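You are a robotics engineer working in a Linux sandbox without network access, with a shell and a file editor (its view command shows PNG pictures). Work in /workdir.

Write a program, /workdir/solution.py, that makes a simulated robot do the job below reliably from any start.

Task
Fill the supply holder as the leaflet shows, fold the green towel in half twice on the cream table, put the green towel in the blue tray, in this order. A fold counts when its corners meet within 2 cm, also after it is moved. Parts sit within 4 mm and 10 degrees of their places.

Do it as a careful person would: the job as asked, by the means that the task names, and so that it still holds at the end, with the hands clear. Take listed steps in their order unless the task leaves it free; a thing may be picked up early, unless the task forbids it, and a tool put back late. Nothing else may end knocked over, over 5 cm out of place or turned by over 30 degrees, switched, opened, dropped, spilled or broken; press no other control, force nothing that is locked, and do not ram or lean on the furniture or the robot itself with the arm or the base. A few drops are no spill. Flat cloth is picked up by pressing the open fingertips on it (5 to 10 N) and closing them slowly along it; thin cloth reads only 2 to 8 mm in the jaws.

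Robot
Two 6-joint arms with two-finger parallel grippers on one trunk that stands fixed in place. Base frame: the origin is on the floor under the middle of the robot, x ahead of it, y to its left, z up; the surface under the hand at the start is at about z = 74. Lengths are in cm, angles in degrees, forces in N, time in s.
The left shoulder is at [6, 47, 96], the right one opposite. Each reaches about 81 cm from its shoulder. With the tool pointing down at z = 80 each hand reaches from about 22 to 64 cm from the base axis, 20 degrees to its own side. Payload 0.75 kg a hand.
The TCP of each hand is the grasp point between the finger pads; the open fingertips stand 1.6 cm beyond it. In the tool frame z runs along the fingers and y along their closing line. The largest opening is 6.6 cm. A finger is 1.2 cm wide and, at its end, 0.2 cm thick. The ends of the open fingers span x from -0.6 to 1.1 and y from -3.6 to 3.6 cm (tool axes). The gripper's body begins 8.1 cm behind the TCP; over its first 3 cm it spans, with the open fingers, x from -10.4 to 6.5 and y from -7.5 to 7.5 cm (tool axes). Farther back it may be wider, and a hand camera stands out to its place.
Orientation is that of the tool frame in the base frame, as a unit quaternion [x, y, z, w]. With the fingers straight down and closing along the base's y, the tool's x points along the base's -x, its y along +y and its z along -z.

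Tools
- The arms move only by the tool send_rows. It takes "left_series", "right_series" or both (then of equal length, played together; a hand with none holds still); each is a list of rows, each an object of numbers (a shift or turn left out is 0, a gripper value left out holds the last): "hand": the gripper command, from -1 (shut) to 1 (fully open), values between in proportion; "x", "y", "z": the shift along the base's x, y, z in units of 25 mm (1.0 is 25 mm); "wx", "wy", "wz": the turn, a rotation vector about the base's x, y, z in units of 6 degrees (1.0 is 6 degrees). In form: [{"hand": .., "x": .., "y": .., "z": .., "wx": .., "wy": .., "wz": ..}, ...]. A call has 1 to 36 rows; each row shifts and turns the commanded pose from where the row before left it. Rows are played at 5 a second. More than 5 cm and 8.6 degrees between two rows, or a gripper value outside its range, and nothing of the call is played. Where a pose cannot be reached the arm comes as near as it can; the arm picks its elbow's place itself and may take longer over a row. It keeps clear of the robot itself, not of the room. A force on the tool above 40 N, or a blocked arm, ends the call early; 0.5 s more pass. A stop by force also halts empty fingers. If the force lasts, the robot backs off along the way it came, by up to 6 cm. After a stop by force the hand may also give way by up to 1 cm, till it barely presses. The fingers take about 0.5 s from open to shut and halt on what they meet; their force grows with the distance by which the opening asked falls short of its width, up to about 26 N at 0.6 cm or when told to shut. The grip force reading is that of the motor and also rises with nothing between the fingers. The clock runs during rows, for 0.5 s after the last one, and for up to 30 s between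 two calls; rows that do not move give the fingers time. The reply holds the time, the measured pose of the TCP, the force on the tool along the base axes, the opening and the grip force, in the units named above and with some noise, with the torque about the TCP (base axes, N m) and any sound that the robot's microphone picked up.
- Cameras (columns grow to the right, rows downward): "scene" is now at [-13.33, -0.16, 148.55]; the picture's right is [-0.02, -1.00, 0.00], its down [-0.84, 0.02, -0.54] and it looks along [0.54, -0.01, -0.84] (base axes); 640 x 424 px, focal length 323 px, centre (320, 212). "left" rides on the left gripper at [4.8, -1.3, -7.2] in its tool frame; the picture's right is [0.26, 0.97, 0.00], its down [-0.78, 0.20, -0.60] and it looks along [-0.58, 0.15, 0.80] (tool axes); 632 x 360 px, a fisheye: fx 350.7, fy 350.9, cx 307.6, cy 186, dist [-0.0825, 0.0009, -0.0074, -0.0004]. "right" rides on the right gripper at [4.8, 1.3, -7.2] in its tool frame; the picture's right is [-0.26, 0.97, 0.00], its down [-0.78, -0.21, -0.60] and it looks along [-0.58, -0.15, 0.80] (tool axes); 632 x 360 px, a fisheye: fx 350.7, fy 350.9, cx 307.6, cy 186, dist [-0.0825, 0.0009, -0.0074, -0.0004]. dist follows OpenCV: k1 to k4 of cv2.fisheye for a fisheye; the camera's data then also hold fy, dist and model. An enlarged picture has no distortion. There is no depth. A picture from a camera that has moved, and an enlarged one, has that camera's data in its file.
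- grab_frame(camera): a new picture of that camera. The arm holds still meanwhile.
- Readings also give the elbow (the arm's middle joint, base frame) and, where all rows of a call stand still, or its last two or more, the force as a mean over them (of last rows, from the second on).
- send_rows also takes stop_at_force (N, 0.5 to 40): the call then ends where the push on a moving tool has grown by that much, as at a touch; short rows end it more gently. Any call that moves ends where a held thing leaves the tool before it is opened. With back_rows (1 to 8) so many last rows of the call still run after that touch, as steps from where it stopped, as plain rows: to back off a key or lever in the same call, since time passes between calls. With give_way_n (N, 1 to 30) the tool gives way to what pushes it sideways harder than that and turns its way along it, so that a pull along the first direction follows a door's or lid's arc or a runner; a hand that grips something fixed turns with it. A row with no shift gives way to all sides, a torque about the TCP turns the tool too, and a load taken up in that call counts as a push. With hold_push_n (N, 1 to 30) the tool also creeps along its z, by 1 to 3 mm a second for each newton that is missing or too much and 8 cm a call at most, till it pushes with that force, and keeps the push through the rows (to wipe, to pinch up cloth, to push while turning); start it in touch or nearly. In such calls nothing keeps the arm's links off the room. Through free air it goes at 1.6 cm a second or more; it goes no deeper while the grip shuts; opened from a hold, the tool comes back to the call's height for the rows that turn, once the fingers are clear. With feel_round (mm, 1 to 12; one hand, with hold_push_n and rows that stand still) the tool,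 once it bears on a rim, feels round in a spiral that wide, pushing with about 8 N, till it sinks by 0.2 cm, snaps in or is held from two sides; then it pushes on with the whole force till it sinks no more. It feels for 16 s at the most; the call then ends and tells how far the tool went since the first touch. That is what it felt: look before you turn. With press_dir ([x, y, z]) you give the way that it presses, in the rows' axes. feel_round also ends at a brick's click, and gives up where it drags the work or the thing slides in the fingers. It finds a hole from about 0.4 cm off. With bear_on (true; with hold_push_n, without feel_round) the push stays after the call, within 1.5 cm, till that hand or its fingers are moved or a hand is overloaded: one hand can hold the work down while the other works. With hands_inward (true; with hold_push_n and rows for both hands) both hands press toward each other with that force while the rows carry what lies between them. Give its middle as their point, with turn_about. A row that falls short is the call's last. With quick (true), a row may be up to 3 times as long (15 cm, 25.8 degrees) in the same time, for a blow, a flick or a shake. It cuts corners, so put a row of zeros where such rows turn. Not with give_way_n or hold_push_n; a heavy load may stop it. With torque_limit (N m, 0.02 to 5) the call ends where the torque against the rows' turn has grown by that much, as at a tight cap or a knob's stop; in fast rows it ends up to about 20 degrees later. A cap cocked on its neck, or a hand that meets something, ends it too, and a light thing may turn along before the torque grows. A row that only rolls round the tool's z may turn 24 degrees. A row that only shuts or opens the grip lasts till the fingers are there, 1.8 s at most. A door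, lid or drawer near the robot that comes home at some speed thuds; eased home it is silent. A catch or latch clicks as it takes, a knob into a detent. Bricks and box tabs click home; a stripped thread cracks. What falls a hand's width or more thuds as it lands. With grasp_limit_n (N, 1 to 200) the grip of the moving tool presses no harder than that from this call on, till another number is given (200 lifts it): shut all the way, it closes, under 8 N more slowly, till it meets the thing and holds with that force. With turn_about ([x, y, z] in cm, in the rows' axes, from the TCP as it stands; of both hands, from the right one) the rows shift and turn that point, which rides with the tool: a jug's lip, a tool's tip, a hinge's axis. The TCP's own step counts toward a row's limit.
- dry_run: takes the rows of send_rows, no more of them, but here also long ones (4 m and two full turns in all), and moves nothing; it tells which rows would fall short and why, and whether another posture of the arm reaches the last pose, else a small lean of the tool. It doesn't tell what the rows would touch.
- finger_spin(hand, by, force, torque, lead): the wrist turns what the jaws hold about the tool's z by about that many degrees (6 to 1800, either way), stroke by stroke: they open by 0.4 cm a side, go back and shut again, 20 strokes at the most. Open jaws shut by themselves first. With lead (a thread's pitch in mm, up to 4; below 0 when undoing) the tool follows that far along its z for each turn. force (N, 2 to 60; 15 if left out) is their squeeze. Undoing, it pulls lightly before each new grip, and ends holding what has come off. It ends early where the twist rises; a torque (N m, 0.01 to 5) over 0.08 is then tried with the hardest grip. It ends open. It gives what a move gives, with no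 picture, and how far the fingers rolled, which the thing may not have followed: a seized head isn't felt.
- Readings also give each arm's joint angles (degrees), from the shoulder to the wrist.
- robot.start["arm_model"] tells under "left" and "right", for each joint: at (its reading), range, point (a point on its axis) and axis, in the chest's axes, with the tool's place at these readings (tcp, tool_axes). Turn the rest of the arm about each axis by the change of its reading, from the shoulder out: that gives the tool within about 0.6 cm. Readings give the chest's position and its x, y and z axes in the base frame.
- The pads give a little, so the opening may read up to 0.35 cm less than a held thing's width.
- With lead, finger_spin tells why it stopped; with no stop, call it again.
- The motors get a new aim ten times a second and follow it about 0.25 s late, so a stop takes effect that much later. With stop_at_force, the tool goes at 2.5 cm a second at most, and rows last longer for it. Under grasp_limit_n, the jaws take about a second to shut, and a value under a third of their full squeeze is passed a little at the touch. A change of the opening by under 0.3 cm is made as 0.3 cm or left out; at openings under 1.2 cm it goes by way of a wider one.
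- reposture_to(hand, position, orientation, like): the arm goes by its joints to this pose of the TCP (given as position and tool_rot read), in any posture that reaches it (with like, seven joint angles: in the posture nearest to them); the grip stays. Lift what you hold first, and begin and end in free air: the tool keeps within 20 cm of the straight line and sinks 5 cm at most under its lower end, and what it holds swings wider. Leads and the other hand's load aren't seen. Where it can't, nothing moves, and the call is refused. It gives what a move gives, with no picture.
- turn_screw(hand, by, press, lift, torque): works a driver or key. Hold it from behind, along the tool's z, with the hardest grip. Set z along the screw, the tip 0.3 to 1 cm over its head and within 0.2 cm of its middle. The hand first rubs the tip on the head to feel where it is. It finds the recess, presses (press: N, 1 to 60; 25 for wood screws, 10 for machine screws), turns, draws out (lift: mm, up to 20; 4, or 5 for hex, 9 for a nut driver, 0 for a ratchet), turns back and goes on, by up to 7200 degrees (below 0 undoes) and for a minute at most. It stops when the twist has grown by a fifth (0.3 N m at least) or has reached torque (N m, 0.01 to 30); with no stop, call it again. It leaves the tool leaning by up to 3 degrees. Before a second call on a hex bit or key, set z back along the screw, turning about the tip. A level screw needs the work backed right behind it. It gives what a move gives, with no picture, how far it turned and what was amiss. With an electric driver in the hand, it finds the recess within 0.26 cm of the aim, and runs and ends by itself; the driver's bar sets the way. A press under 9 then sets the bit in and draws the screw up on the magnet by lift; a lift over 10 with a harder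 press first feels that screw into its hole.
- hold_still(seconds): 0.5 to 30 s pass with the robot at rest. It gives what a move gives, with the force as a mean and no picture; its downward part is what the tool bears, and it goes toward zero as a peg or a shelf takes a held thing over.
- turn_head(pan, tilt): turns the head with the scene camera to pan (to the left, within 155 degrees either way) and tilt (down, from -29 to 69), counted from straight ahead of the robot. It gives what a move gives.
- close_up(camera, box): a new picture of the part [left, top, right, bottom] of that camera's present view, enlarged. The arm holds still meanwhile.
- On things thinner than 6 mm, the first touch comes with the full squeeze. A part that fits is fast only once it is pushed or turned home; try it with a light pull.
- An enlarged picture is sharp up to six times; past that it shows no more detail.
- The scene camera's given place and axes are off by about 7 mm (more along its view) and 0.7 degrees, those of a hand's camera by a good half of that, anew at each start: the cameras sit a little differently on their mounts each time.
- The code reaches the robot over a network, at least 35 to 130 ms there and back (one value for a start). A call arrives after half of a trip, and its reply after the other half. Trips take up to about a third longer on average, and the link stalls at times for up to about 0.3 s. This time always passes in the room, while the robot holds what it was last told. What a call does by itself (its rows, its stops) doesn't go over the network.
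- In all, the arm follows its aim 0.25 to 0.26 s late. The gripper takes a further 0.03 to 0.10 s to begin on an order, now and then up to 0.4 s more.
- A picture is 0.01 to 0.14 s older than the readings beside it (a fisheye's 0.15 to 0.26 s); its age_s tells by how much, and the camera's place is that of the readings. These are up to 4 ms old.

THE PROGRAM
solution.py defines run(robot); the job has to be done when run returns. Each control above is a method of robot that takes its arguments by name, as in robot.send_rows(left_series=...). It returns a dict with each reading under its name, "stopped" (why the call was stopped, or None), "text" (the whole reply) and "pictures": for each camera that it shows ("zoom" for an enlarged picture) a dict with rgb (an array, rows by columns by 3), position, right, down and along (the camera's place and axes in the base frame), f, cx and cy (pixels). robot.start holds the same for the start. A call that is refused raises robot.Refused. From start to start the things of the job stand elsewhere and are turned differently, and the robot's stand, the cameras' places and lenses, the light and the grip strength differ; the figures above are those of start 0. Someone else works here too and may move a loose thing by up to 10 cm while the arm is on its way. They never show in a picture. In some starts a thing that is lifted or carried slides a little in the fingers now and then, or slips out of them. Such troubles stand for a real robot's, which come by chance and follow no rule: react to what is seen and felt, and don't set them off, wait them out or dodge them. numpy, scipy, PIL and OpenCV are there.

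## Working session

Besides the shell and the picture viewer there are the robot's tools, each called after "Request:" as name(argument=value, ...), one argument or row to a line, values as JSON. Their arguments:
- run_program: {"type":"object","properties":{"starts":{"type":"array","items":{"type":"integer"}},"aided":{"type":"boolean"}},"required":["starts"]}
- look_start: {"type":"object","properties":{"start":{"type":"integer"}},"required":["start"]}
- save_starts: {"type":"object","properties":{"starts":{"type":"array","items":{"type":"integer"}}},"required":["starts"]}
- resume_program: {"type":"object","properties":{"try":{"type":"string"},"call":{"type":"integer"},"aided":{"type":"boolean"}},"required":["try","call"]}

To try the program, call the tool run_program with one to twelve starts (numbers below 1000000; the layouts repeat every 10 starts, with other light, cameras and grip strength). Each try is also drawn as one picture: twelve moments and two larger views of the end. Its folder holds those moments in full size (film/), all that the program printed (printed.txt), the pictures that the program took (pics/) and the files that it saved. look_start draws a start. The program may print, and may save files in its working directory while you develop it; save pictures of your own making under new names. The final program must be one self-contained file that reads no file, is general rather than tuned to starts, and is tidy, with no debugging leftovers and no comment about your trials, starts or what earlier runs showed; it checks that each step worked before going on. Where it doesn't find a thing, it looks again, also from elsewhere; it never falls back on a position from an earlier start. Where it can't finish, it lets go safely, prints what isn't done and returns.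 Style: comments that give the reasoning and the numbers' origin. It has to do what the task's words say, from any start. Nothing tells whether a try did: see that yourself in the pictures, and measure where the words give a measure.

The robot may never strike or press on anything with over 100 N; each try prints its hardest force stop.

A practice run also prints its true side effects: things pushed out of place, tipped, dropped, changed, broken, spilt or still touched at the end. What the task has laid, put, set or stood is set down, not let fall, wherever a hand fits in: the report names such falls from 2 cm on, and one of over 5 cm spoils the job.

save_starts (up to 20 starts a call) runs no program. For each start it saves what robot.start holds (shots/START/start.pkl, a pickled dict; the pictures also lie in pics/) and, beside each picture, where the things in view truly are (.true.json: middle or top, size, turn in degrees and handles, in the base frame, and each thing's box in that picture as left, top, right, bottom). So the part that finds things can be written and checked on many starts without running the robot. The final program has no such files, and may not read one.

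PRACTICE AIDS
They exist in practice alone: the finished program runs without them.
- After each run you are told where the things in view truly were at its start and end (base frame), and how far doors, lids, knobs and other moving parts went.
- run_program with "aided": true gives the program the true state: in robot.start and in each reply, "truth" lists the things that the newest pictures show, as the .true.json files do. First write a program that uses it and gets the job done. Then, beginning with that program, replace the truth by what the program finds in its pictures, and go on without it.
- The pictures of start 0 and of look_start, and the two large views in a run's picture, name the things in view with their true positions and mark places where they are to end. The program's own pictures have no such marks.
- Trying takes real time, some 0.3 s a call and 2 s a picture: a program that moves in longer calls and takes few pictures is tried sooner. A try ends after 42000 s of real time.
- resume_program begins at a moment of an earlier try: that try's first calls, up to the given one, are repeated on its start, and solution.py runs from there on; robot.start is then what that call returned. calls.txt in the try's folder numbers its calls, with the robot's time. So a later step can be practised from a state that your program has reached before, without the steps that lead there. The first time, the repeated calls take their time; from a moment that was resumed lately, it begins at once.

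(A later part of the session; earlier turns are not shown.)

```bash
cd /workdir && cat src/60_cloth.py src/10_geometry.py
```

```text
# ---------------------------------------------------------------- folding the towel

# Above the usual 5 to 10 N: some of the push is lost to the joints' friction, and both fingers have to bear.
PRESS = 16
PINCH = 4.5   # opening for the first crease: wider, the fingers gather a lopsided double pleat; narrower, they slip
EMPTY = 0.12  # shut jaws that read less hold nothing: thin cloth reads 0.2 cm or more (task text)


def leaning(degrees):
    """The turn that leans a hand to the left."""
    return rot([-degrees, 0, 0])


SLANTED = leaning(20) @ DOWN   # the left hand leans away from the right one when both work on the towel


class Folder:
    """Folds the towel and takes it to the tray.

    The cloth is stiff and slippery: held by its corners it curls. So the first fold is made by lifting the
    towel along the crease, and the second by carrying one end of the taut strip over to the other.
    """

    def __init__(self, rig, table_edge, tray):
        self.rig, self.arms = rig, (rig.left, rig.right)
        self.near = max(table_edge + 2.0, 32.0)   # the folded towel's near side: close to the robot, for its reach
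        # Its middle after the first fold, so that a finger fits between its right end and the tray.
        self.middle = np.clip(tray.pos[1] + Tray.HALF[1] + 5 + TOWEL_SIZE[1] / 2, 0, 4)

    def carry(self, paths, speed=12):
        if not self.rig.move(paths, speed, cloth=True):
            raise Setback("the arm does not get through with the towel")
        log('  carried',[(a.pose()[0]-p[-1][0],a.width) for a,p in paths.items()]) #DEV

    def press(self, arms, rows=({},) * 6, **options):
        """Play rows for one or both hands while their fingertips bear on what is under them."""
        series = {f"{arm.side}_series": list(rows) for arm in arms}
        return self.rig.call("send_rows", **series, press_dir=[0, 0, -1],
                             **{"hold_push_n": PRESS, **options})["stopped"]

    def touch_down(self, goals, opening, **options):
        """Set the fingertips of one or both hands down at these (point, tool axes) and keep them pressed."""
        for height, speed in ((2.2, 8), (1.1, 5)):
            self.rig.move({arm: [tips(point, height, axes)] for arm, (point, axes) in goals.items()}, speed, opening)
            opening = None
        self.press(goals, bear_on=True, **options)

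    def level(self, arms):
        """Half a degree of tilt leaves one finger in the air; giving way to the torque brings both to bear."""
        self.press(arms, bear_on=True, give_way_n=3)
        log('  level',[(tipof(a),rotvec(a.pose()[1]@DOWN.T),a.reading('force'),a.reading('ft_torque')) for a in arms]) #DEV

    def close(self, arms, opening, steps=np.zeros((11, 6)), **options):
        """Shut the pressed fingers slowly, while the hand makes these steps (turn, shift)."""
        rest = list(zip(np.linspace(opening, 0, 12)[1:], steps))
        shift = np.sum(steps, axis=0)[3:]
        goal, way = arms[0].read_pose()[0] + shift, np.r_[0, 0, 0, unit(shift)]
        # The call ends early whenever the pleat gives, as if something had left the fingers: go on from there.
        while rest and self.press(arms, [{"hand": hand_value(w), **row(step)} for w, step in rest] + [{}],
                                  grasp_limit_n=200, **options):
            log('  closing',self.rig.state['stopped'][:60],[a.width for a in arms]) #DEV
            rest = [(w, step) for w, step in rest[1:] if w < max(arm.width for arm in arms) - 0.1]
            # A stop also unwinds the soft arm, so the way that was lost is made up first.
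            lost = (goal - arms[0].read_pose()[0]) @ way[3:] - sum(step @ way for _, step in rest)
            rest[:2] = [(w, step + np.clip(lost / 2, 0, 1) * way) for w, step in rest[:2]]
            log('  lost',lost,self.rig.state['stopped'][50:]) #DEV
        self.rig.call("send_rows", **{f"{arm.side}_series": [{"hand": -1}] for arm in arms})
        log('  shut',[(tipof(a),a.width,rotvec(a.pose()[1]@DOWN.T)) for a in arms]) #DEV
        self.check_held(arms)

    @staticmethod
    def check_held(arms):
        if min(arm.width for arm in arms) < EMPTY:
            raise Setback("the towel is not in the fingers")

    def sweep(self, seen, edge, inward, axes, pin, opening, thickness, wind):
        """Gather all layers at an edge: the outer finger slides on the bare table and pushes them against the
        inner one, which stands still on them, pin cm from the edge. Pinched from above, only the top layer
        would come."""
        arm, across = self.rig.right, np.cross(inward, UP)
        tilts = np.minimum(np.degrees(np.arctan2(thickness, np.linspace(opening, 0, 12))), 8)
        def rep(name): #DEV
            t,R,w=tipof(arm),arm.pose()[1],arm.width; e=[t+sg*w/2*R[:,1]*np.sign(R[:,1]@inward) for sg in (1,-1)] #DEV
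            log('  SW',name,'w',w,'tilt',round(float(rotvec(R@axes.T)@across),1),'in',round(float((e[0]-edge)@inward),2),'out',round(float((e[1]-edge)@inward),2),'F',round(-(inward@arm.reading('force')),1),arm.reading('force')[2],'T',round(-(across@arm.reading('ft_torque')),2)) #DEV
        point, tilted = edge + inward * (pin - opening / 2), rot(across * tilts[0]) @ axes
        arm.go(tips(point, 5.5, tilted), speed=17, opening=opening)
        check_unmoved(self.rig, seen.view, seen.outline, "green", "towel")
        self.touch_down({arm: (point, tilted)}, opening)
        self.level([arm])
        rep('level'); record(arm,'level',edge=edge,inward=inward) #DEV
        # The soft arm has to be wound up against the outer finger's friction, and tilted to keep that finger down.
        early = wind * (np.arange(11) < 3) / 3
        self.close([arm], opening, [np.r_[across * tilt, inward * (shift - TIP * np.radians(tilt))]
                                    for tilt, shift in zip(np.diff(tilts) + 2 * early, opening / 22 + early)])
        rep('end'); record(arm,'shut') #DEV

    def let_out(self, way):
        """Undo a sweep: the inner finger pins the layers, so that none slips back while the hem unrolls."""
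        arm = self.rig.right
        self.press([arm], [{}] * 6, hold_push_n=6, bear_on=True)
        record(arm,'pinned'); log('   tip',tipof(arm),arm.reading('force')) #DEV
        self.press([arm], [{"hand": hand_value(w), **row(np.r_[0, 0, 0, 0.5 * way])}
                           for w in np.linspace(1.2, 6.4, 6)] + [{}] * 2,
                   hold_push_n=6, bear_on=True)   # the hand moves as fast as that finger opens the other way
        record(arm,'opened'); log('   tip',tipof(arm),arm.reading('force'),self.rig.state['stopped']) #DEV
        tcp, axes = arm.pose()
        arm.go((tcp + 7 * UP, axes), (tcp + 14 * UP, axes), speed=15)

    def look(self, low, high):
        """What shows of the towel between these two corners on the table."""
        box = block(at(low, TABLE), at(high, TABLE + 3))
        return Towel(self.rig.zoom(box), box)

    def find(self, size, what):
        """The towel, which should now be about this long along x and y."""
        towel = look_for(self.rig, find_towel, "the towel")
        log('SEEN',what,towel.size,towel.corners[:,:2].ravel(),cs(self.rig)); keept(towel); scene(self.rig,what,towel.view) #DEV
        if np.abs(towel.size - size).max() > 3.5:
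            raise Trouble(f"the towel does not lie {what}: it measures {towel.size[0]:.0f} by {towel.size[1]:.0f} cm")
        return towel

    def pinch(self):
        """Pinch the flat towel on its long middle line, 3 cm from each end. Returns both (point, tool axes)."""
        right, towel = self.rig.right, self.find(TOWEL_SIZE, "flat")
        first_sighting(right, towel)
        for y in (-3, -15):   # the right arm's postures in the two later grasps
            xy = (max(self.near + 6, towel.middle[0] - 8), towel.middle[1] + y)
            right.go(right.reachable(xy, 14, DOWN), right.reachable(xy, 9, DOWN), speed=17)
            sight_towel(right, towel)
        ends = (towel.corners[0] + towel.corners[3]) / 2, (towel.corners[1] + towel.corners[2]) / 2
        along, goals = unit(ends[0] - ends[1]), {}
        ahead = np.cross(along, UP)
        for arm, end in zip(self.arms, ends):
            middle = np.mean([towel.edge(end - arm.sign * 2.7 * along, way) for way in (ahead, -ahead)], axis=0)
            # Pressed down, the soft arm creeps 0.45 cm forward; the half degree relieves the nearer finger.
            goals[arm] = (middle - (0.1 + 0.1 * arm.sign) * ahead,
                          rot(0.5 * along) @ tool(heading(along) - 90 - arm.sign * 90))
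        self.rig.move({arm: [tips(point, 14, axes), tips(point, 7, axes)]
                       for arm, (point, axes) in goals.items()}, 17, PINCH)
        for arm in self.arms:
            sight_towel(arm, towel)
        c0=corners(self.rig) #DEV
        self.rig.move({arm: [tips(point, 5, axes)] for arm, (point, axes) in goals.items()}, 17)
        self.touch_down(goals, PINCH)
        self.level(self.arms)
        self.close(self.arms, PINCH)
        scene(self.rig,'pinched',self.rig.zoom(block(towel.outline.min(0),towel.outline.max(0)+[0,0,3]))); log('PINCH',(corners(self.rig)-c0)[[0,3,1,2],0]) #DEV
        return goals

    def first_fold(self):
        """Lift the towel by its middle line till the halves hang together, and lay them down away from the robot."""
        goals = self.pinch()
        half = norm(self.arms[0].pose()[0] - self.arms[1].pose()[0]) / 2 + 0.1

        def over(arm, x, z, lean):   # x from the crease's place
            return arm.reachable((self.near + 14 + x, self.middle + arm.sign * half), z,
                                 rot([0, lean, 0]) @ tool(-arm.sign * 90))

        lay = [(-21, 17, 0), (-21, 14.5, 0), (-12.3, 10.3, 6), (-7.3, 5, 12)]
        self.carry({arm: [tips(point, 6, axes), tips(point, 17, axes)] for arm, (point, axes) in goals.items()})
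        scene(self.rig,'hanging',self.rig.zoom(np.mean([g[0] for g in goals.values()],0)+block([-6,-22,0],[6,22,19]))); c=corners(self.rig); log('HANG',c[3]-c[0],c[2]-c[1],[a.width for a in self.arms]) #DEV
        self.check_held(self.arms)
        self.carry({arm: [over(arm, *p) for p in lay] for arm in self.arms})
        self.carry({arm: [over(arm, -3.3, 2.5, 14), over(arm, -1.3, 1.8, 14)] for arm in self.arms})
        self.rig.call("send_rows", **{f"{arm.side}_series": [{"hand": hand_value(2.5)}, {}] for arm in self.arms})
        self.rig.move({arm: [over(arm, 2.7, 2.5, 10), over(arm, 2.7, 10, 0)] for arm in self.arms}, 14)
        self.retire()

    def retire(self):
        """Park both hands by way of the table's near side, well clear of the holder."""
        self.rig.move({arm: [arm.ready] for arm in self.arms}, 17)
        self.rig.park()

    def smooth_crease(self):
        """The first crease stands as a stiff tube, which would buckle aside in the second fold: press it flatter."""
        strip = self.find(TOWEL_SIZE / [2, 1], "folded once")
        ahead, left = strip.axes.T[:2]
        self.rig.move({arm: [arm.ready] for arm in self.arms}, 17, FULL)
        for offsets in ((14, -5), (9.5, -9.5), (5, -14)):
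            spots = [strip.edge(strip.middle + y * left, -ahead, 3) + 13.2 * ahead for y in offsets]
            goals = {arm: (spot, arm.reachable(spot, 2, tool(heading(ahead)))[1])
                     for arm, spot in zip(self.arms, spots)}
            above = {arm: [tips(spot, 5, axes)] for arm, (spot, axes) in goals.items()}
            self.rig.move(above, 17)
            self.touch_down(goals, None, hold_push_n=12)
            self.rig.move(above, 12)
        self.retire()

    def raise_end(self, strip):
        """Take the strip's right end and draw it up till the left end lies in front of the robot, where the
        right hand reaches it. Returns the strip's x and the hand's axes."""
        guide, arm = self.arms
        ahead, left = strip.axes.T[:2]
        # The strip is 13.8 cm wide. Held in its middle, the end stays flat; held off it, the longer side droops.
        end = strip.edge(strip.edge(strip.corners[1] + 5 * ahead + 4 * left, -ahead) + 6.9 * ahead, -left)
        # A left fingertip rides on the other end, or its two layers would shift on each other as they are dragged.
        spot = strip.edge(strip.edge(strip.corners[0] + 5 * ahead - 4 * left, -ahead) + 6 * ahead, left) - 4 * left
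        x = (spot[0] + 0.9 + end[0]) / 2
        # The lean that the far end of the fold needs is kept from the start, so that the held end stays level.
        back = rot([0, -arm.lean_for((x, 0.5), 0.5, DOWN), 0])
        pin = 5.05   # with less the lower layer slips out; with more the strip creases lengthwise
        self.rig.move({hand: [hand.ready] for hand in self.arms}, 17)
        self.sweep(strip, end, left, back @ tool(heading(ahead)), pin, opening=6.0, thickness=0.11, wind=0.15)
        slanted = guide.reachable((x, -4), 5, SLANTED)[1]
        guide.go(tips(spot, 12, slanted), tips(spot, 5, slanted), speed=17, opening=0)
        self.touch_down({guide: (spot, slanted)}, None, hold_push_n=6)
        log('  guide',tipof(guide)-spot,guide.reading('force'),'back',rotvec(back)) #DEV
        height, length = guide.fingertips()[2] - TABLE, spot[1] - end[1] - 5.3
        # The guide's y, the held end's height, the length that the hanging curve takes up, and the hand's lean.
        path = ((12.5, 7, 3.5, -10), (3.5, 13, 5.8, -20), (-4, 17, 7.6, -15))
        self.carry({arm: [arm.reachable((x, y - length + less), z, leaning(lean) @ back @ DOWN)
                          for y, z, less, lean in path],
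                    guide: [tips((x - 0.9, y), height, slanted) for y, *_ in path]}, speed=9)
        log('  guided',tipof(guide),guide.reading('force')) #DEV
        guide.go(tips(guide.fingertips(), 5, slanted), tips((x - 3, 10), 14, slanted), guide.ready, speed=17)
        snap(self.rig,'HUNG',np.array([x,-15,TABLE+4]),17) #DEV
        self.check_held([arm])
        return x, back @ DOWN

    def second_fold(self):
        """Raise the strip's right end, carry it over to the left end as that is seen to lie, and lay it on it."""
        arm = self.rig.right
        x, axes = self.raise_end(self.find(TOWEL_SIZE / [2, 1], "folded once"))
        region = (x - 13, -8), (x + 12, 8)
        tail = self.look(*region)
        log('dragged',0,cs(self.rig)); log('  seen',tail.corners[:,:2].ravel()); keept(tail) #DEV
        side = [tail.edge(tail.corners[0] + 5 * AHEAD - back * LEFT, -AHEAD, 0.5) for back in (1.5, 7)]
        turn = np.clip(heading(side[0] - side[1]) - 91, -12, 12)   # the towel's own edge runs a degree askew
        ahead, left = rot([0, 0, turn]).T[:2]
        # The held end lands 0.6 cm beyond the hand's line, and more the more the drag has turned the tail.
        end = tail.edge(side[0] + (6.3 - 0.03 * turn) * ahead, left)
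        log('  turn',round(turn,1),'end',end) #DEV

        def over(short, z, lean):
            return arm.reachable(end - short * left, z, rot([0, 0, turn]) @ leaning(lean) @ axes)

        # An arc that keeps the strip just slack.
        self.carry({arm: [over(19.3, 17, 0), over(12.3, 11, 10), over(6.9, 5.5, 10)]})
        self.carry({arm: [over(3.65, 1.5, -2)]}, speed=8)   # the gathered hem unrolls over these last centimetres
        log('  down',tipof(arm)-end); scene(self.rig,'down',self.rig.zoom(end+block([-9,-14,0],[10,4,3]))) #DEV
        self.let_out(left)
        arm.go(over(22, 14, 0), speed=17, opening=0)
        snap(self.rig,'LET',end-8*LEFT,14) #DEV
        point = at(self.look(*region).corners[0] + 1.3 * ahead - 1.8 * left, TABLE)
        self.pat(point, DOWN, 7 * left)
        self.rig.park()

    def pat(self, point, axes, stroke):
        """A grip leaves the layers' ends bent up: brush over them with this stroke and press them flat at the point."""
        arm, floor = self.rig.right, point[2] - TABLE
        log('  before pat',point,cs(self.rig)) #DEV
        arm.go(*(tips(point - stroke, floor + z, axes) for z in (9, 4)), speed=17, opening=0)
        arm.go(tips(point - stroke, floor + 2.3, axes), tips(point, floor + 1.4, axes), speed=5)
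        self.press([arm], hold_push_n=6, bear_on=True)
        log('   pat',tipof(arm)-point,arm.reading('force')); record(arm,'pat') #DEV
        arm.go(tips(point, floor + 9, axes), speed=12)

    def slide(self, spot, shift, axes, turn=0.0):
        """Shift and turn the folded towel under the open right hand. Pressed together, its layers move as one."""
        arm, floor = self.rig.right, spot[2] - TABLE
        arm.go(tips(spot, floor + 3.2, axes), speed=8)
        arm.go(tips(spot, floor + 1.6, axes), speed=5)
        self.press([arm], hold_push_n=8, bear_on=True)
        self.press([arm], hold_push_n=8, bear_on=True, give_way_n=3)
        rows = int(norm(shift) / 0.6) + 3
        step = np.r_[0, 0, turn, shift + 0.6 * unit(shift)] / rows   # the soft arm trails by 0.6 cm
        self.press([arm], [row(step)] * rows + [{}], hold_push_n=8, bear_on=True)
        log('slid',shift,tipof(arm)-spot-shift,arm.reading('force'),self.rig.state['stopped']) #DEV
        tcp, axes = arm.pose()
        arm.go((tcp + 8 * UP, axes), ([32, -44, 98], DOWN), speed=17)

    def line_up(self, tray):
        """Slide the folded towel beside the tray and square to it."""
        arm, pack = self.rig.right, self.find(TOWEL_SIZE / 2, "folded twice")
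        ahead, left = pack.axes.T[:2]
        # 4.5 cm of bare table are left between them for the fingers, and for lifting the end over the wall.
        goal = (tray.world([np.clip(tray.local(pack.middle)[0], -3.5, 3), Tray.HALF[1] + 4.5 + TOWEL_SIZE[1] / 4, 0])
                + 2.5 * tray.axes[:, 1])
        spot = at(pack.middle + 2.5 * left, TABLE)   # clear of the second crease, which stands 2 cm high
        axes = arm.reachable(np.maximum(spot, goal), 0, tool(heading(ahead)))[1]
        arm.go(arm.ready, tips(spot, 7, axes), speed=17, opening=FULL)
        check_unmoved(self.rig, pack.view, pack.outline, "green", "towel")
        self.slide(spot, at(goal - spot, 0), axes, heading(tray.axes[:, 0]) - heading(ahead))

    def sight_tray(self, tray):
        """Learn the right arm's error over the tray."""
        arm, square = self.rig.right, tool(heading(tray.axes[:, 0]))
        high, low = (arm.reachable(tray.world([-3, -4, 0]), z, square) for z in (15, 8))
        for pose in (high, low):
            arm.go(pose, speed=17)
            sight_thing(arm, arm.look(), tray, 1.2)
        arm.go(high, ([32, -42, 98], DOWN), speed=17)

    def draw_in(self, tray):
        """Draw the folded towel over the tray's left wall by its closed end, so that nothing grips its corners."""
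        (guide, arm), pack = self.arms, self.find(TOWEL_SIZE / 2, "folded twice")
        ahead, left = pack.axes.T[:2]
        # Gathering the closed end would draw the top layer back, were its corner not held down meanwhile.
        spot = pack.corners[0] + 1.8 * ahead - 2.2 * left
        slanted = guide.reachable(spot, 0, SLANTED)[1]
        guide.go(guide.ready, tips(spot, 12, slanted), tips(spot - left, 5, slanted), speed=17, opening=0)
        self.touch_down({guide: (spot, slanted)}, None, hold_push_n=8)
        end, pin = pack.edge(pack.middle + 0.3 * ahead, -left), 4.6
        along, start = tray.local(end + pin * left)[:2]
        # The way in the tray's axes: y, height and lean. Leaning towards the corners, the hand pays out the top
        # layer, which the wall takes up; leaning the other way at the end, it stands the crease against the far wall.
        lift = [(start, 3, 15), (start - 1, 5.5, 29), (start - 3, 8, 43), (10, 8, 48)]
        drag, lay = [(5, 6.5, 48), (-8.3, 6, 48)], [(-9, 5.5, 10), (-9.8, 4.8, -25)]
        square = tool(heading(tray.axes[:, 0]))

        def over(y, z, lean):
            return tips(tray.world([along, y, 0]), z, leaning(lean) @ rot([0, -back, 0]) @ square)

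        for back in range(0, 30, 2):   # the same lean for reach throughout keeps the held end level
            if all(arm.reaches(*over(*point)) for point in lift):
                break
        log('  back',back,along,start) #DEV
        self.sweep(pack, end, left, rot([0, -back, 0]) @ tool(heading(ahead)), pin,
                   opening=5.3, thickness=0.5, wind=0.2)
        along = tray.local(arm.fingertips())[0]
        # A thick bunch draws the top layer back when it is lifted: grip higher, till the jaws hold just one pleat.
        arm.go(over(start - 0.2, 1.6, 8), speed=5)
        for _ in range(4):
            if arm.width < 0.45:
                break
            arm.grip(1.7)
            arm.go(over(start - 0.6, max(arm.fingertips()[2] - TABLE + 0.5, 2.3), 8), speed=5)
            arm.grip(0)
            log('  jiggled',arm.width,round(tipof(arm)[2]-TABLE,2)) #DEV
        self.check_held([arm])
        guide.go(tips(spot, 5, slanted), tips(spot + 10 * LEFT, 14, slanted), guide.ready, speed=17)
        snap(self.rig,'freed',pack.middle,15) #DEV
        self.carry({arm: [over(*point) for point in lift]}, speed=8)
        snap(self.rig,'lifted',tray.pos+20*LEFT,17) #DEV
        self.check_held([arm])
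        self.carry({arm: [over(*point) for point in drag]}, speed=10)
        snap(self.rig,'in',tray.pos,17) #DEV
        self.carry({arm: [over(*point) for point in lay]}, speed=6)
        arm.grip(2.5)
        arm.go(over(-13, 11, -25), ([32, -50, 100], DOWN), speed=14, opening=FULL)
        snap(self.rig,'dropped',tray.pos,15) #DEV

    def settle(self, tray):
        """Slide the towel till its corners lie 1 cm from the tray's left wall, and pat the top one down."""
        arm, square = self.rig.right, tool(heading(tray.axes[:, 0]))
        ahead, left = tray.axes.T[:2]
        pack = look_for(self.rig, find_towel, "the towel")
        outline = tray.local(pack.outline)
        end = outline[:, 1].max()
        shift = np.clip(Tray.HALF[1] - Tray.WALL - 1 - end, -6, 6)
        log('  gap',shift+1,trel(self.rig)) #DEV
        if abs(shift) > 0.6:   # the open hand has to stay 7 cm from that wall
            spot = tray.world([outline[outline[:, 1] > end - 7, 0].min() + 6, min(end - 6, 2.7), Tray.FLOOR])
            axes = arm.reachable(spot + (abs(shift) + 1) * left, 0, square)[1]
            arm.go(tips(spot, 10, axes), speed=17)
            self.slide(spot, shift * left, axes)
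            snap(self.rig,'drawn',tray.pos,15) #DEV
            pack = look_for(self.rig, find_towel, "the towel")
        point = at(pack.corners[0] + 1.5 * ahead - 2.3 * left, TABLE + Tray.FLOOR)
        local = tray.local(point); log('  patpoint',local,tray.local(corners(self.rig)[2])) #DEV
        if np.all(np.abs(tray.local(point)[:2]) < Tray.HALF - 2.3):   # never pat down on a wall
            self.pat(point, arm.reachable(point, 1, square)[1], 1.5 * left)
        self.rig.park()

    def transfer(self):
        """Put the folded towel in the tray, and see that it lies there."""
        overview = self.rig.zoom(OVERVIEW)
        tray = look_for(self.rig, find_tray, "the tray", overview).levelled()
        rim = tray.world(block(at(-Tray.HALF, 0), at(Tray.HALF + [3, 0], 0)))   # its far wall hides 3 cm of table
        savecal(self.rig,edge=self.near-2); before(self); t0=trayat(self.rig) #DEV
        self.line_up(tray)
        self.sight_tray(tray)
        check_unmoved(self.rig, overview, rim, "blue", "tray")
        self.draw_in(tray)
        self.settle(tray)
        scene(self.rig,'end',self.rig.zoom(tray.world(block([-14,-11,0],[14,11,4])))); snap(self.rig,'END',tray.pos,15); log('TRAY',trayat(self.rig)-t0,trel(self.rig)) #DEV

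    def check_stowed(self):
        """The crease may stand 2.5 cm over the tray's wall, so the outlines are compared as the camera sees them."""
        tray = look_for(self.rig, find_tray, "the tray").levelled()
        towel = look_for(self.rig, find_towel, "the towel")
        room = tray.world(block(at(-Tray.HALF - 0.5, 0), at(Tray.HALF + 0.5, Tray.HEIGHT + 2.5)))
        hull = cv2.convexHull(towel.view.project(room).astype(np.float32))
        inside = [cv2.pointPolygonTest(hull, uv, False) >= 0 for uv in towel.view.project(towel.outline).tolist()]
        log('STOWED',np.mean(inside),towel.size) #DEV
        if np.mean(inside) < 0.95:
            raise Trouble("the towel does not lie within the tray")
"""Fill the supply holder as the leaflet shows, fold the towel twice, and put it in the tray.

The scene camera finds the things, by their colours and known shapes. The arms' readings are off by up to some
centimetres at the fingertips, so each hand's camera measures its arm's error against those same things and
steers the last part of every grasp and fit. Lengths are in cm, angles in degrees, forces in N.
"""
import copy
import itertools

import cv2
import numpy as np
from scipy.optimize import least_squares, linear_sum_assignment
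from scipy.spatial.transform import Rotation

TABLE = 74.0                       # height of the table top (task text)
AHEAD, LEFT, UP = np.eye(3)
DOWN = np.diag([-1.0, 1.0, -1.0])  # fingers straight down, closing along y
TIP = 1.6                          # open fingertips beyond the TCP (task text)
FULL = 6.6                         # the largest opening (task text)


class Trouble(Exception):
    """A step did not work."""


class Setback(Trouble):
    """An attempt did not work, but may be made again."""


# ---------------------------------------------------------------- geometry

def rot(degrees):
    """Rotation matrix of a rotation vector in degrees."""
    return Rotation.from_rotvec(np.asarray(degrees, float), degrees=True).as_matrix()


def rotvec(matrix):
    return Rotation.from_matrix(matrix).as_rotvec(degrees=True)


def unit(v):
    v = np.asarray(v, float)
    return v / (np.linalg.norm(v, axis=-1, keepdims=True) + 1e-12)


def norm(v):
    return np.linalg.norm(v, axis=-1)


def heading(v):
    return np.degrees(np.arctan2(v[1], v[0]))


def at(xy, z):
    """The point(s) xy at height z."""
    xy = np.asarray(xy, float)[..., :2]
    return np.concatenate([xy, np.full(xy.shape[:-1] + (1,), float(z))], axis=-1)


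def sample(image, uv, outside=0):
    """Bilinear look-up of an image at an array of pixel places."""
    flat = np.nan_to_num(np.asarray(uv, np.float32).reshape(-1, 2), nan=-9).clip(-9, 30000)
    rows = np.pad(flat, ((0, -len(flat) % 1024), (0, 0))).reshape(-1, 1024, 2)  # remap limits its width
    out = cv2.remap(image, rows, None, cv2.INTER_LINEAR, borderValue=(outside,) * 3)
    return out.reshape((-1,) + image.shape[2:])[:len(flat)].reshape(np.shape(uv)[:-1] + image.shape[2:])


def blur(image, sigma):
    return cv2.GaussianBlur(image.astype(np.float32), (0, 0), sigma)


def disc(radius):
    size = 2 * int(round(radius)) + 1
    return cv2.getStructuringElement(cv2.MORPH_ELLIPSE, (size, size))


class View:
    """A picture with its camera (pinhole or fisheye)."""

    def __init__(self, picture):
        self.rgb = np.ascontiguousarray(picture["rgb"], np.uint8)
        self.pos = np.array(picture["position"], float)
        u, _, vt = np.linalg.svd(np.column_stack([picture[k] for k in ("right", "down", "along")]))
        self.axes = u @ vt
        self.focal = np.array([picture["f"], picture.get("fy", picture["f"])], float)
        self.centre = np.array([picture["cx"], picture["cy"]], float)
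        self.size = np.array(self.rgb.shape[1::-1])
        self.dist = np.array(picture["dist"], float) if picture.get("model") == "fisheye" else None
        self.maps = {}  # colour maps, made when first needed

    def _bend(self, angle):
        return angle * (1 + sum(k * angle ** (2 * i + 2) for i, k in enumerate(self.dist)))

    def project(self, points):
        c = (np.asarray(points, float) - self.pos) @ self.axes
        if self.dist is None:
            return self.centre + self.focal * c[..., :2] / np.maximum(c[..., 2:], 1e-3)
        r = norm(c[..., :2])[..., None] + 1e-9
        angle = np.minimum(np.arctan2(r, c[..., 2:]), 1.3)  # the lens model folds back beyond this
        return self.centre + self.focal * c[..., :2] * self._bend(angle) / r

    def rays(self, uv):
        m = (np.asarray(uv, float) - self.centre) / self.focal
        if self.dist is None:
            return unit(at(m, 1)) @ self.axes.T
        r = norm(m)[..., None] + 1e-9
        angles = np.linspace(0, 1.3, 400)
        angle = np.interp(r, self._bend(angles), angles)
        return np.concatenate([m / r * np.sin(angle), np.cos(angle)], axis=-1) @ self.axes.T

    def on_plane(self, uv, z):
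        """Where the pixels' rays meet the level plane at height z."""
        d = self.rays(uv)
        return self.pos + d * (z - self.pos[2]) / np.minimum(d[..., 2:], -1e-3)

    def inside(self, uv, margin=0):
        return np.all((uv >= margin) & (uv <= self.size - 1 - margin), axis=-1)

    def moved(self, change, pivot):
        """This view with its camera turned about pivot (change[:3], degrees) and shifted (change[3:])."""
        view, turn = copy.copy(self), rot(change[:3])
        view.axes = turn @ self.axes
        view.pos = pivot + turn @ (self.pos - pivot) + change[3:]
        return view


class Plan:
    """A square grid over a level rectangle, for looking at the table straight from above."""

    def __init__(self, low, high, cell, z):
        self.low, self.cell, self.z = np.array(low, float)[:2], cell, z
        self.shape = tuple(np.ceil((np.array(high)[:2] - self.low) / cell).astype(int))[::-1]
        self.points = self.place(np.dstack(np.meshgrid(np.arange(self.shape[1]), np.arange(self.shape[0]))))

    def place(self, ij):
        return at(self.low + np.asarray(ij) * self.cell, self.z)

    def index(self, points):
        return (np.asarray(points)[..., :2] - self.low) / self.cell

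    def draw(self, view, image):
        return sample(image, view.project(self.points))
```

```bash
cd /workdir && tail -3 /tmp/fall_after.txt; ls runs | tail -40; ls keep | head -30; grep -l "fallen" runs/10*/log.txt runs/09[5-9]*/log.txt 2>/dev/null
```

```text
    d=json.load(open(f'/workdir/runs/{p}.json')); d['rgb']=np.array(Image.open(f'/workdir/runs/{p}.png').convert('RGB')); return View(d)
                ~~~~^^^^^^^^^^^^^^^^^^^^^^^^^^^
FileNotFoundError: [Errno 2] No such file or directory: '/workdir/runs/091_start423/pics/147_zoom.json'
094_start411
094_start412
094_start414
094_start415
094_start417
094_start418
095_start404
095_start412
095_start415
095_start417
095_start418
095_start419
096_start440
096_start441
096_start442
096_start443
096_start444
096_start445
096_start446
096_start447
096_start448
096_start449
100_start447
100_start514
100_start517
100_start518
100_start519
100_start523
100_start527
100_start528
100_start531
100_start536
100_start539
100_start550
102_start415
102_start446
102_start447
102_start517
102_start518
102_start527
093_start402
093_start404
093_start405
093_start406
093_start408
093_start409
093_start410
093_start413
094_start403
094_start404
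094_start405
094_start406
094_start411
094_start412
094_start414
094_start415
094_start417
094_start418
095_start404
095_start412
095_start415
095_start417
095_start418
095_start419
096_start440
096_start441
096_start442
096_start443
096_start444
096_start445
runs/100_start447/log.txt
runs/100_start514/log.txt
runs/100_start517/log.txt
runs/100_start518/log.txt
runs/100_start519/log.txt
runs/100_start523/log.txt
runs/100_start527/log.txt
runs/100_start528/log.txt
runs/100_start531/log.txt
runs/100_start536/log.txt
runs/100_start539/log.txt
runs/100_start550/log.txt
runs/102_start415/log.txt
runs/102_start446/log.txt
runs/102_start447/log.txt
runs/102_start517/log.txt
runs/102_start518/log.txt
runs/102_start527/log.txt
runs/095_start404/log.txt
runs/095_start412/log.txt
runs/095_start415/log.txt
runs/095_start417/log.txt
runs/095_start418/log.txt
runs/095_start419/log.txt
```

```bash
cd /workdir && grep -n "def saveview2" -A12 dev/devlib.py; ls runs/100_start550 | head -30; find runs keep -name "v*.pkl" | head -50; ls dev
```

```text
101:def saveview2(v,f,part):
102-    pk=lambda t:(type(t).__name__,getattr(t,'name',None),t.pos,t.axes)
103-    FV.append(dict(view={n:x for n,x in v.__dict__.items() if n!='maps'},width=f.arm.width,part=pk(part),others=[pk(t) for t in f.others(part)+[f.holder,f.leaflet]],truth=tpose(f.rig,part))); _pickle.dump(FV,open('fv.pkl','wb'))
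cal.pkl
calls.txt
film
film.png
k001.jpg
k002.jpg
k003.jpg
k004.jpg
k005.jpg
k006.jpg
k007.jpg
k008.jpg
k009.jpg
k010.jpg
k011.jpg
k012.jpg
k013.jpg
k014.jpg
k015.jpg
k016.jpg
k017.jpg
k018.jpg
k019.jpg
k020.jpg
k021.jpg
k022.jpg
k023.jpg
k024.jpg
k025.jpg
k026.jpg
005_start0.pkl
005_start13.pkl
005_start25.pkl
base0.py
cloth_070.py
cloth_079.py
cloth_080.py
cloth_084.py
cloth_085.py
cloth_086.py
cloth_091.py
cloth_NL.py
cloth_T1.py
cs.sh
devlib.py
devlib_old.py
ed.py
exp1.py
exp10.py
exp11.py
exp12.py
exp13.py
exp14.py
exp15.py
exp16.py
exp17.py
exp18.py
exp19.py
exp2.py
exp20.py
exp21.py
exp22.py
exp23.py
exp24.py
exp25.py
exp26.py
exp27.py
exp28.py
exp29.py
exp3.py
exp30.py
exp31.py
exp32.py
exp33.py
exp34.py
exp35.py
exp36.py
exp37.py
exp38.py
exp39.py
exp4.py
exp40.py
exp41.py
exp42.py
exp43.py
exp44.py
exp45.py
exp46.py
exp47.py
exp48.py
exp49.py
exp5.py
exp50.py
exp51.py
exp52.py
exp53.py
exp54.py
exp55.py
exp56.py
exp57.py
exp58.py
exp6.py
exp7.py
exp8.py
exp9.py
fill_086.py
fill_091.py
fill_092.py
fill_094.py
fill_095.py
final_096.py
fit_holder.py
fit_holder2.py
fit_parts.py
fs.sh
ik.py
jfit.py
joints.py
l1.sh
last.sh
lib.py
lint.py
mk.sh
mock.py
mock2.py
off.py
recm.py
recm2.py
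robot_086.py
rs.sh
seen.pkl
shape.py
show.sh
t3.py
t4.py
t5.py
t6.py
t_col.py
t_col2.py
t_col3.py
t_f1.py
t_f2.py
t_fall.py
t_fv.py
t_grip.py
t_h308.py
t_held.py
t_land.py
t_leaf.py
t_mid.py
t_mount.py
t_moved.py
t_parts.py
t_pin.py
t_pinch.py
t_pl.py
t_s.py
t_seat.py
t_surv2.py
t_survey.py
t_sw.py
towel_align.py
```

```bash
cd /workdir && cat dev/t_fv.py; find runs keep -name "fv.pkl"; sed -n 104,125p dev/devlib.py
```

```text
import sys,pickle; sys.path.insert(0,'/workdir/dev')
from t_fall import *
def thing(t):
    if t[0]=='Part': return next(p for p in PARTS if p.name==t[1]).posed(t[2],t[3])
    o=G[t[0]].__new__(G[t[0]]); o.pos,o.axes=t[2],t[3]; return o
def cases(run):
    for d in pickle.load(open(f'/workdir/runs/{run}/fv.pkl','rb')):
        v=View.__new__(View); v.__dict__.update(d['view'],maps={})
        class A: width=d['width']
        yield v,thing(d['part']),[thing(t) for t in d['others']],finger_mask(A,v),d['truth']
if __name__=='__main__':
  for run in sys.argv[1:]:
    for v,part,others,mask,tr in cases(run):
        if 'glue' not in part.name: continue
        near = part.middle + list(itertools.product(np.arange(-2.1, 2.2, 0.7), repeat=3))
        s=locate_fallen(v,part,near,others[:-1],mask,depth=.6,least=.1); print(run,tr); keep(v,[s or part],[],mask)
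runs/095_start418/fv.pkl
runs/093_start402/fv.pkl
runs/100_start518/fv.pkl
runs/093_start413/fv.pkl
runs/102_start415/fv.pkl
runs/092_start400/fv.pkl
runs/093_start405/fv.pkl
runs/094_start411/fv.pkl
runs/095_start404/fv.pkl
runs/092_start403/fv.pkl
runs/094_start418/fv.pkl
runs/092_start402/fv.pkl
runs/094_start405/fv.pkl
runs/094_start404/fv.pkl
runs/095_start417/fv.pkl
runs/093_start409/fv.pkl
runs/094_start414/fv.pkl
runs/094_start415/fv.pkl
runs/102_start518/fv.pkl
runs/102_start527/fv.pkl
runs/095_start415/fv.pkl
runs/094_start412/fv.pkl
runs/092_start401/fv.pkl
runs/093_start408/fv.pkl
runs/094_start403/fv.pkl
runs/093_start410/fv.pkl
runs/094_start417/fv.pkl
runs/095_start412/fv.pkl
runs/095_start419/fv.pkl
runs/094_start406/fv.pkl
runs/093_start406/fv.pkl
```

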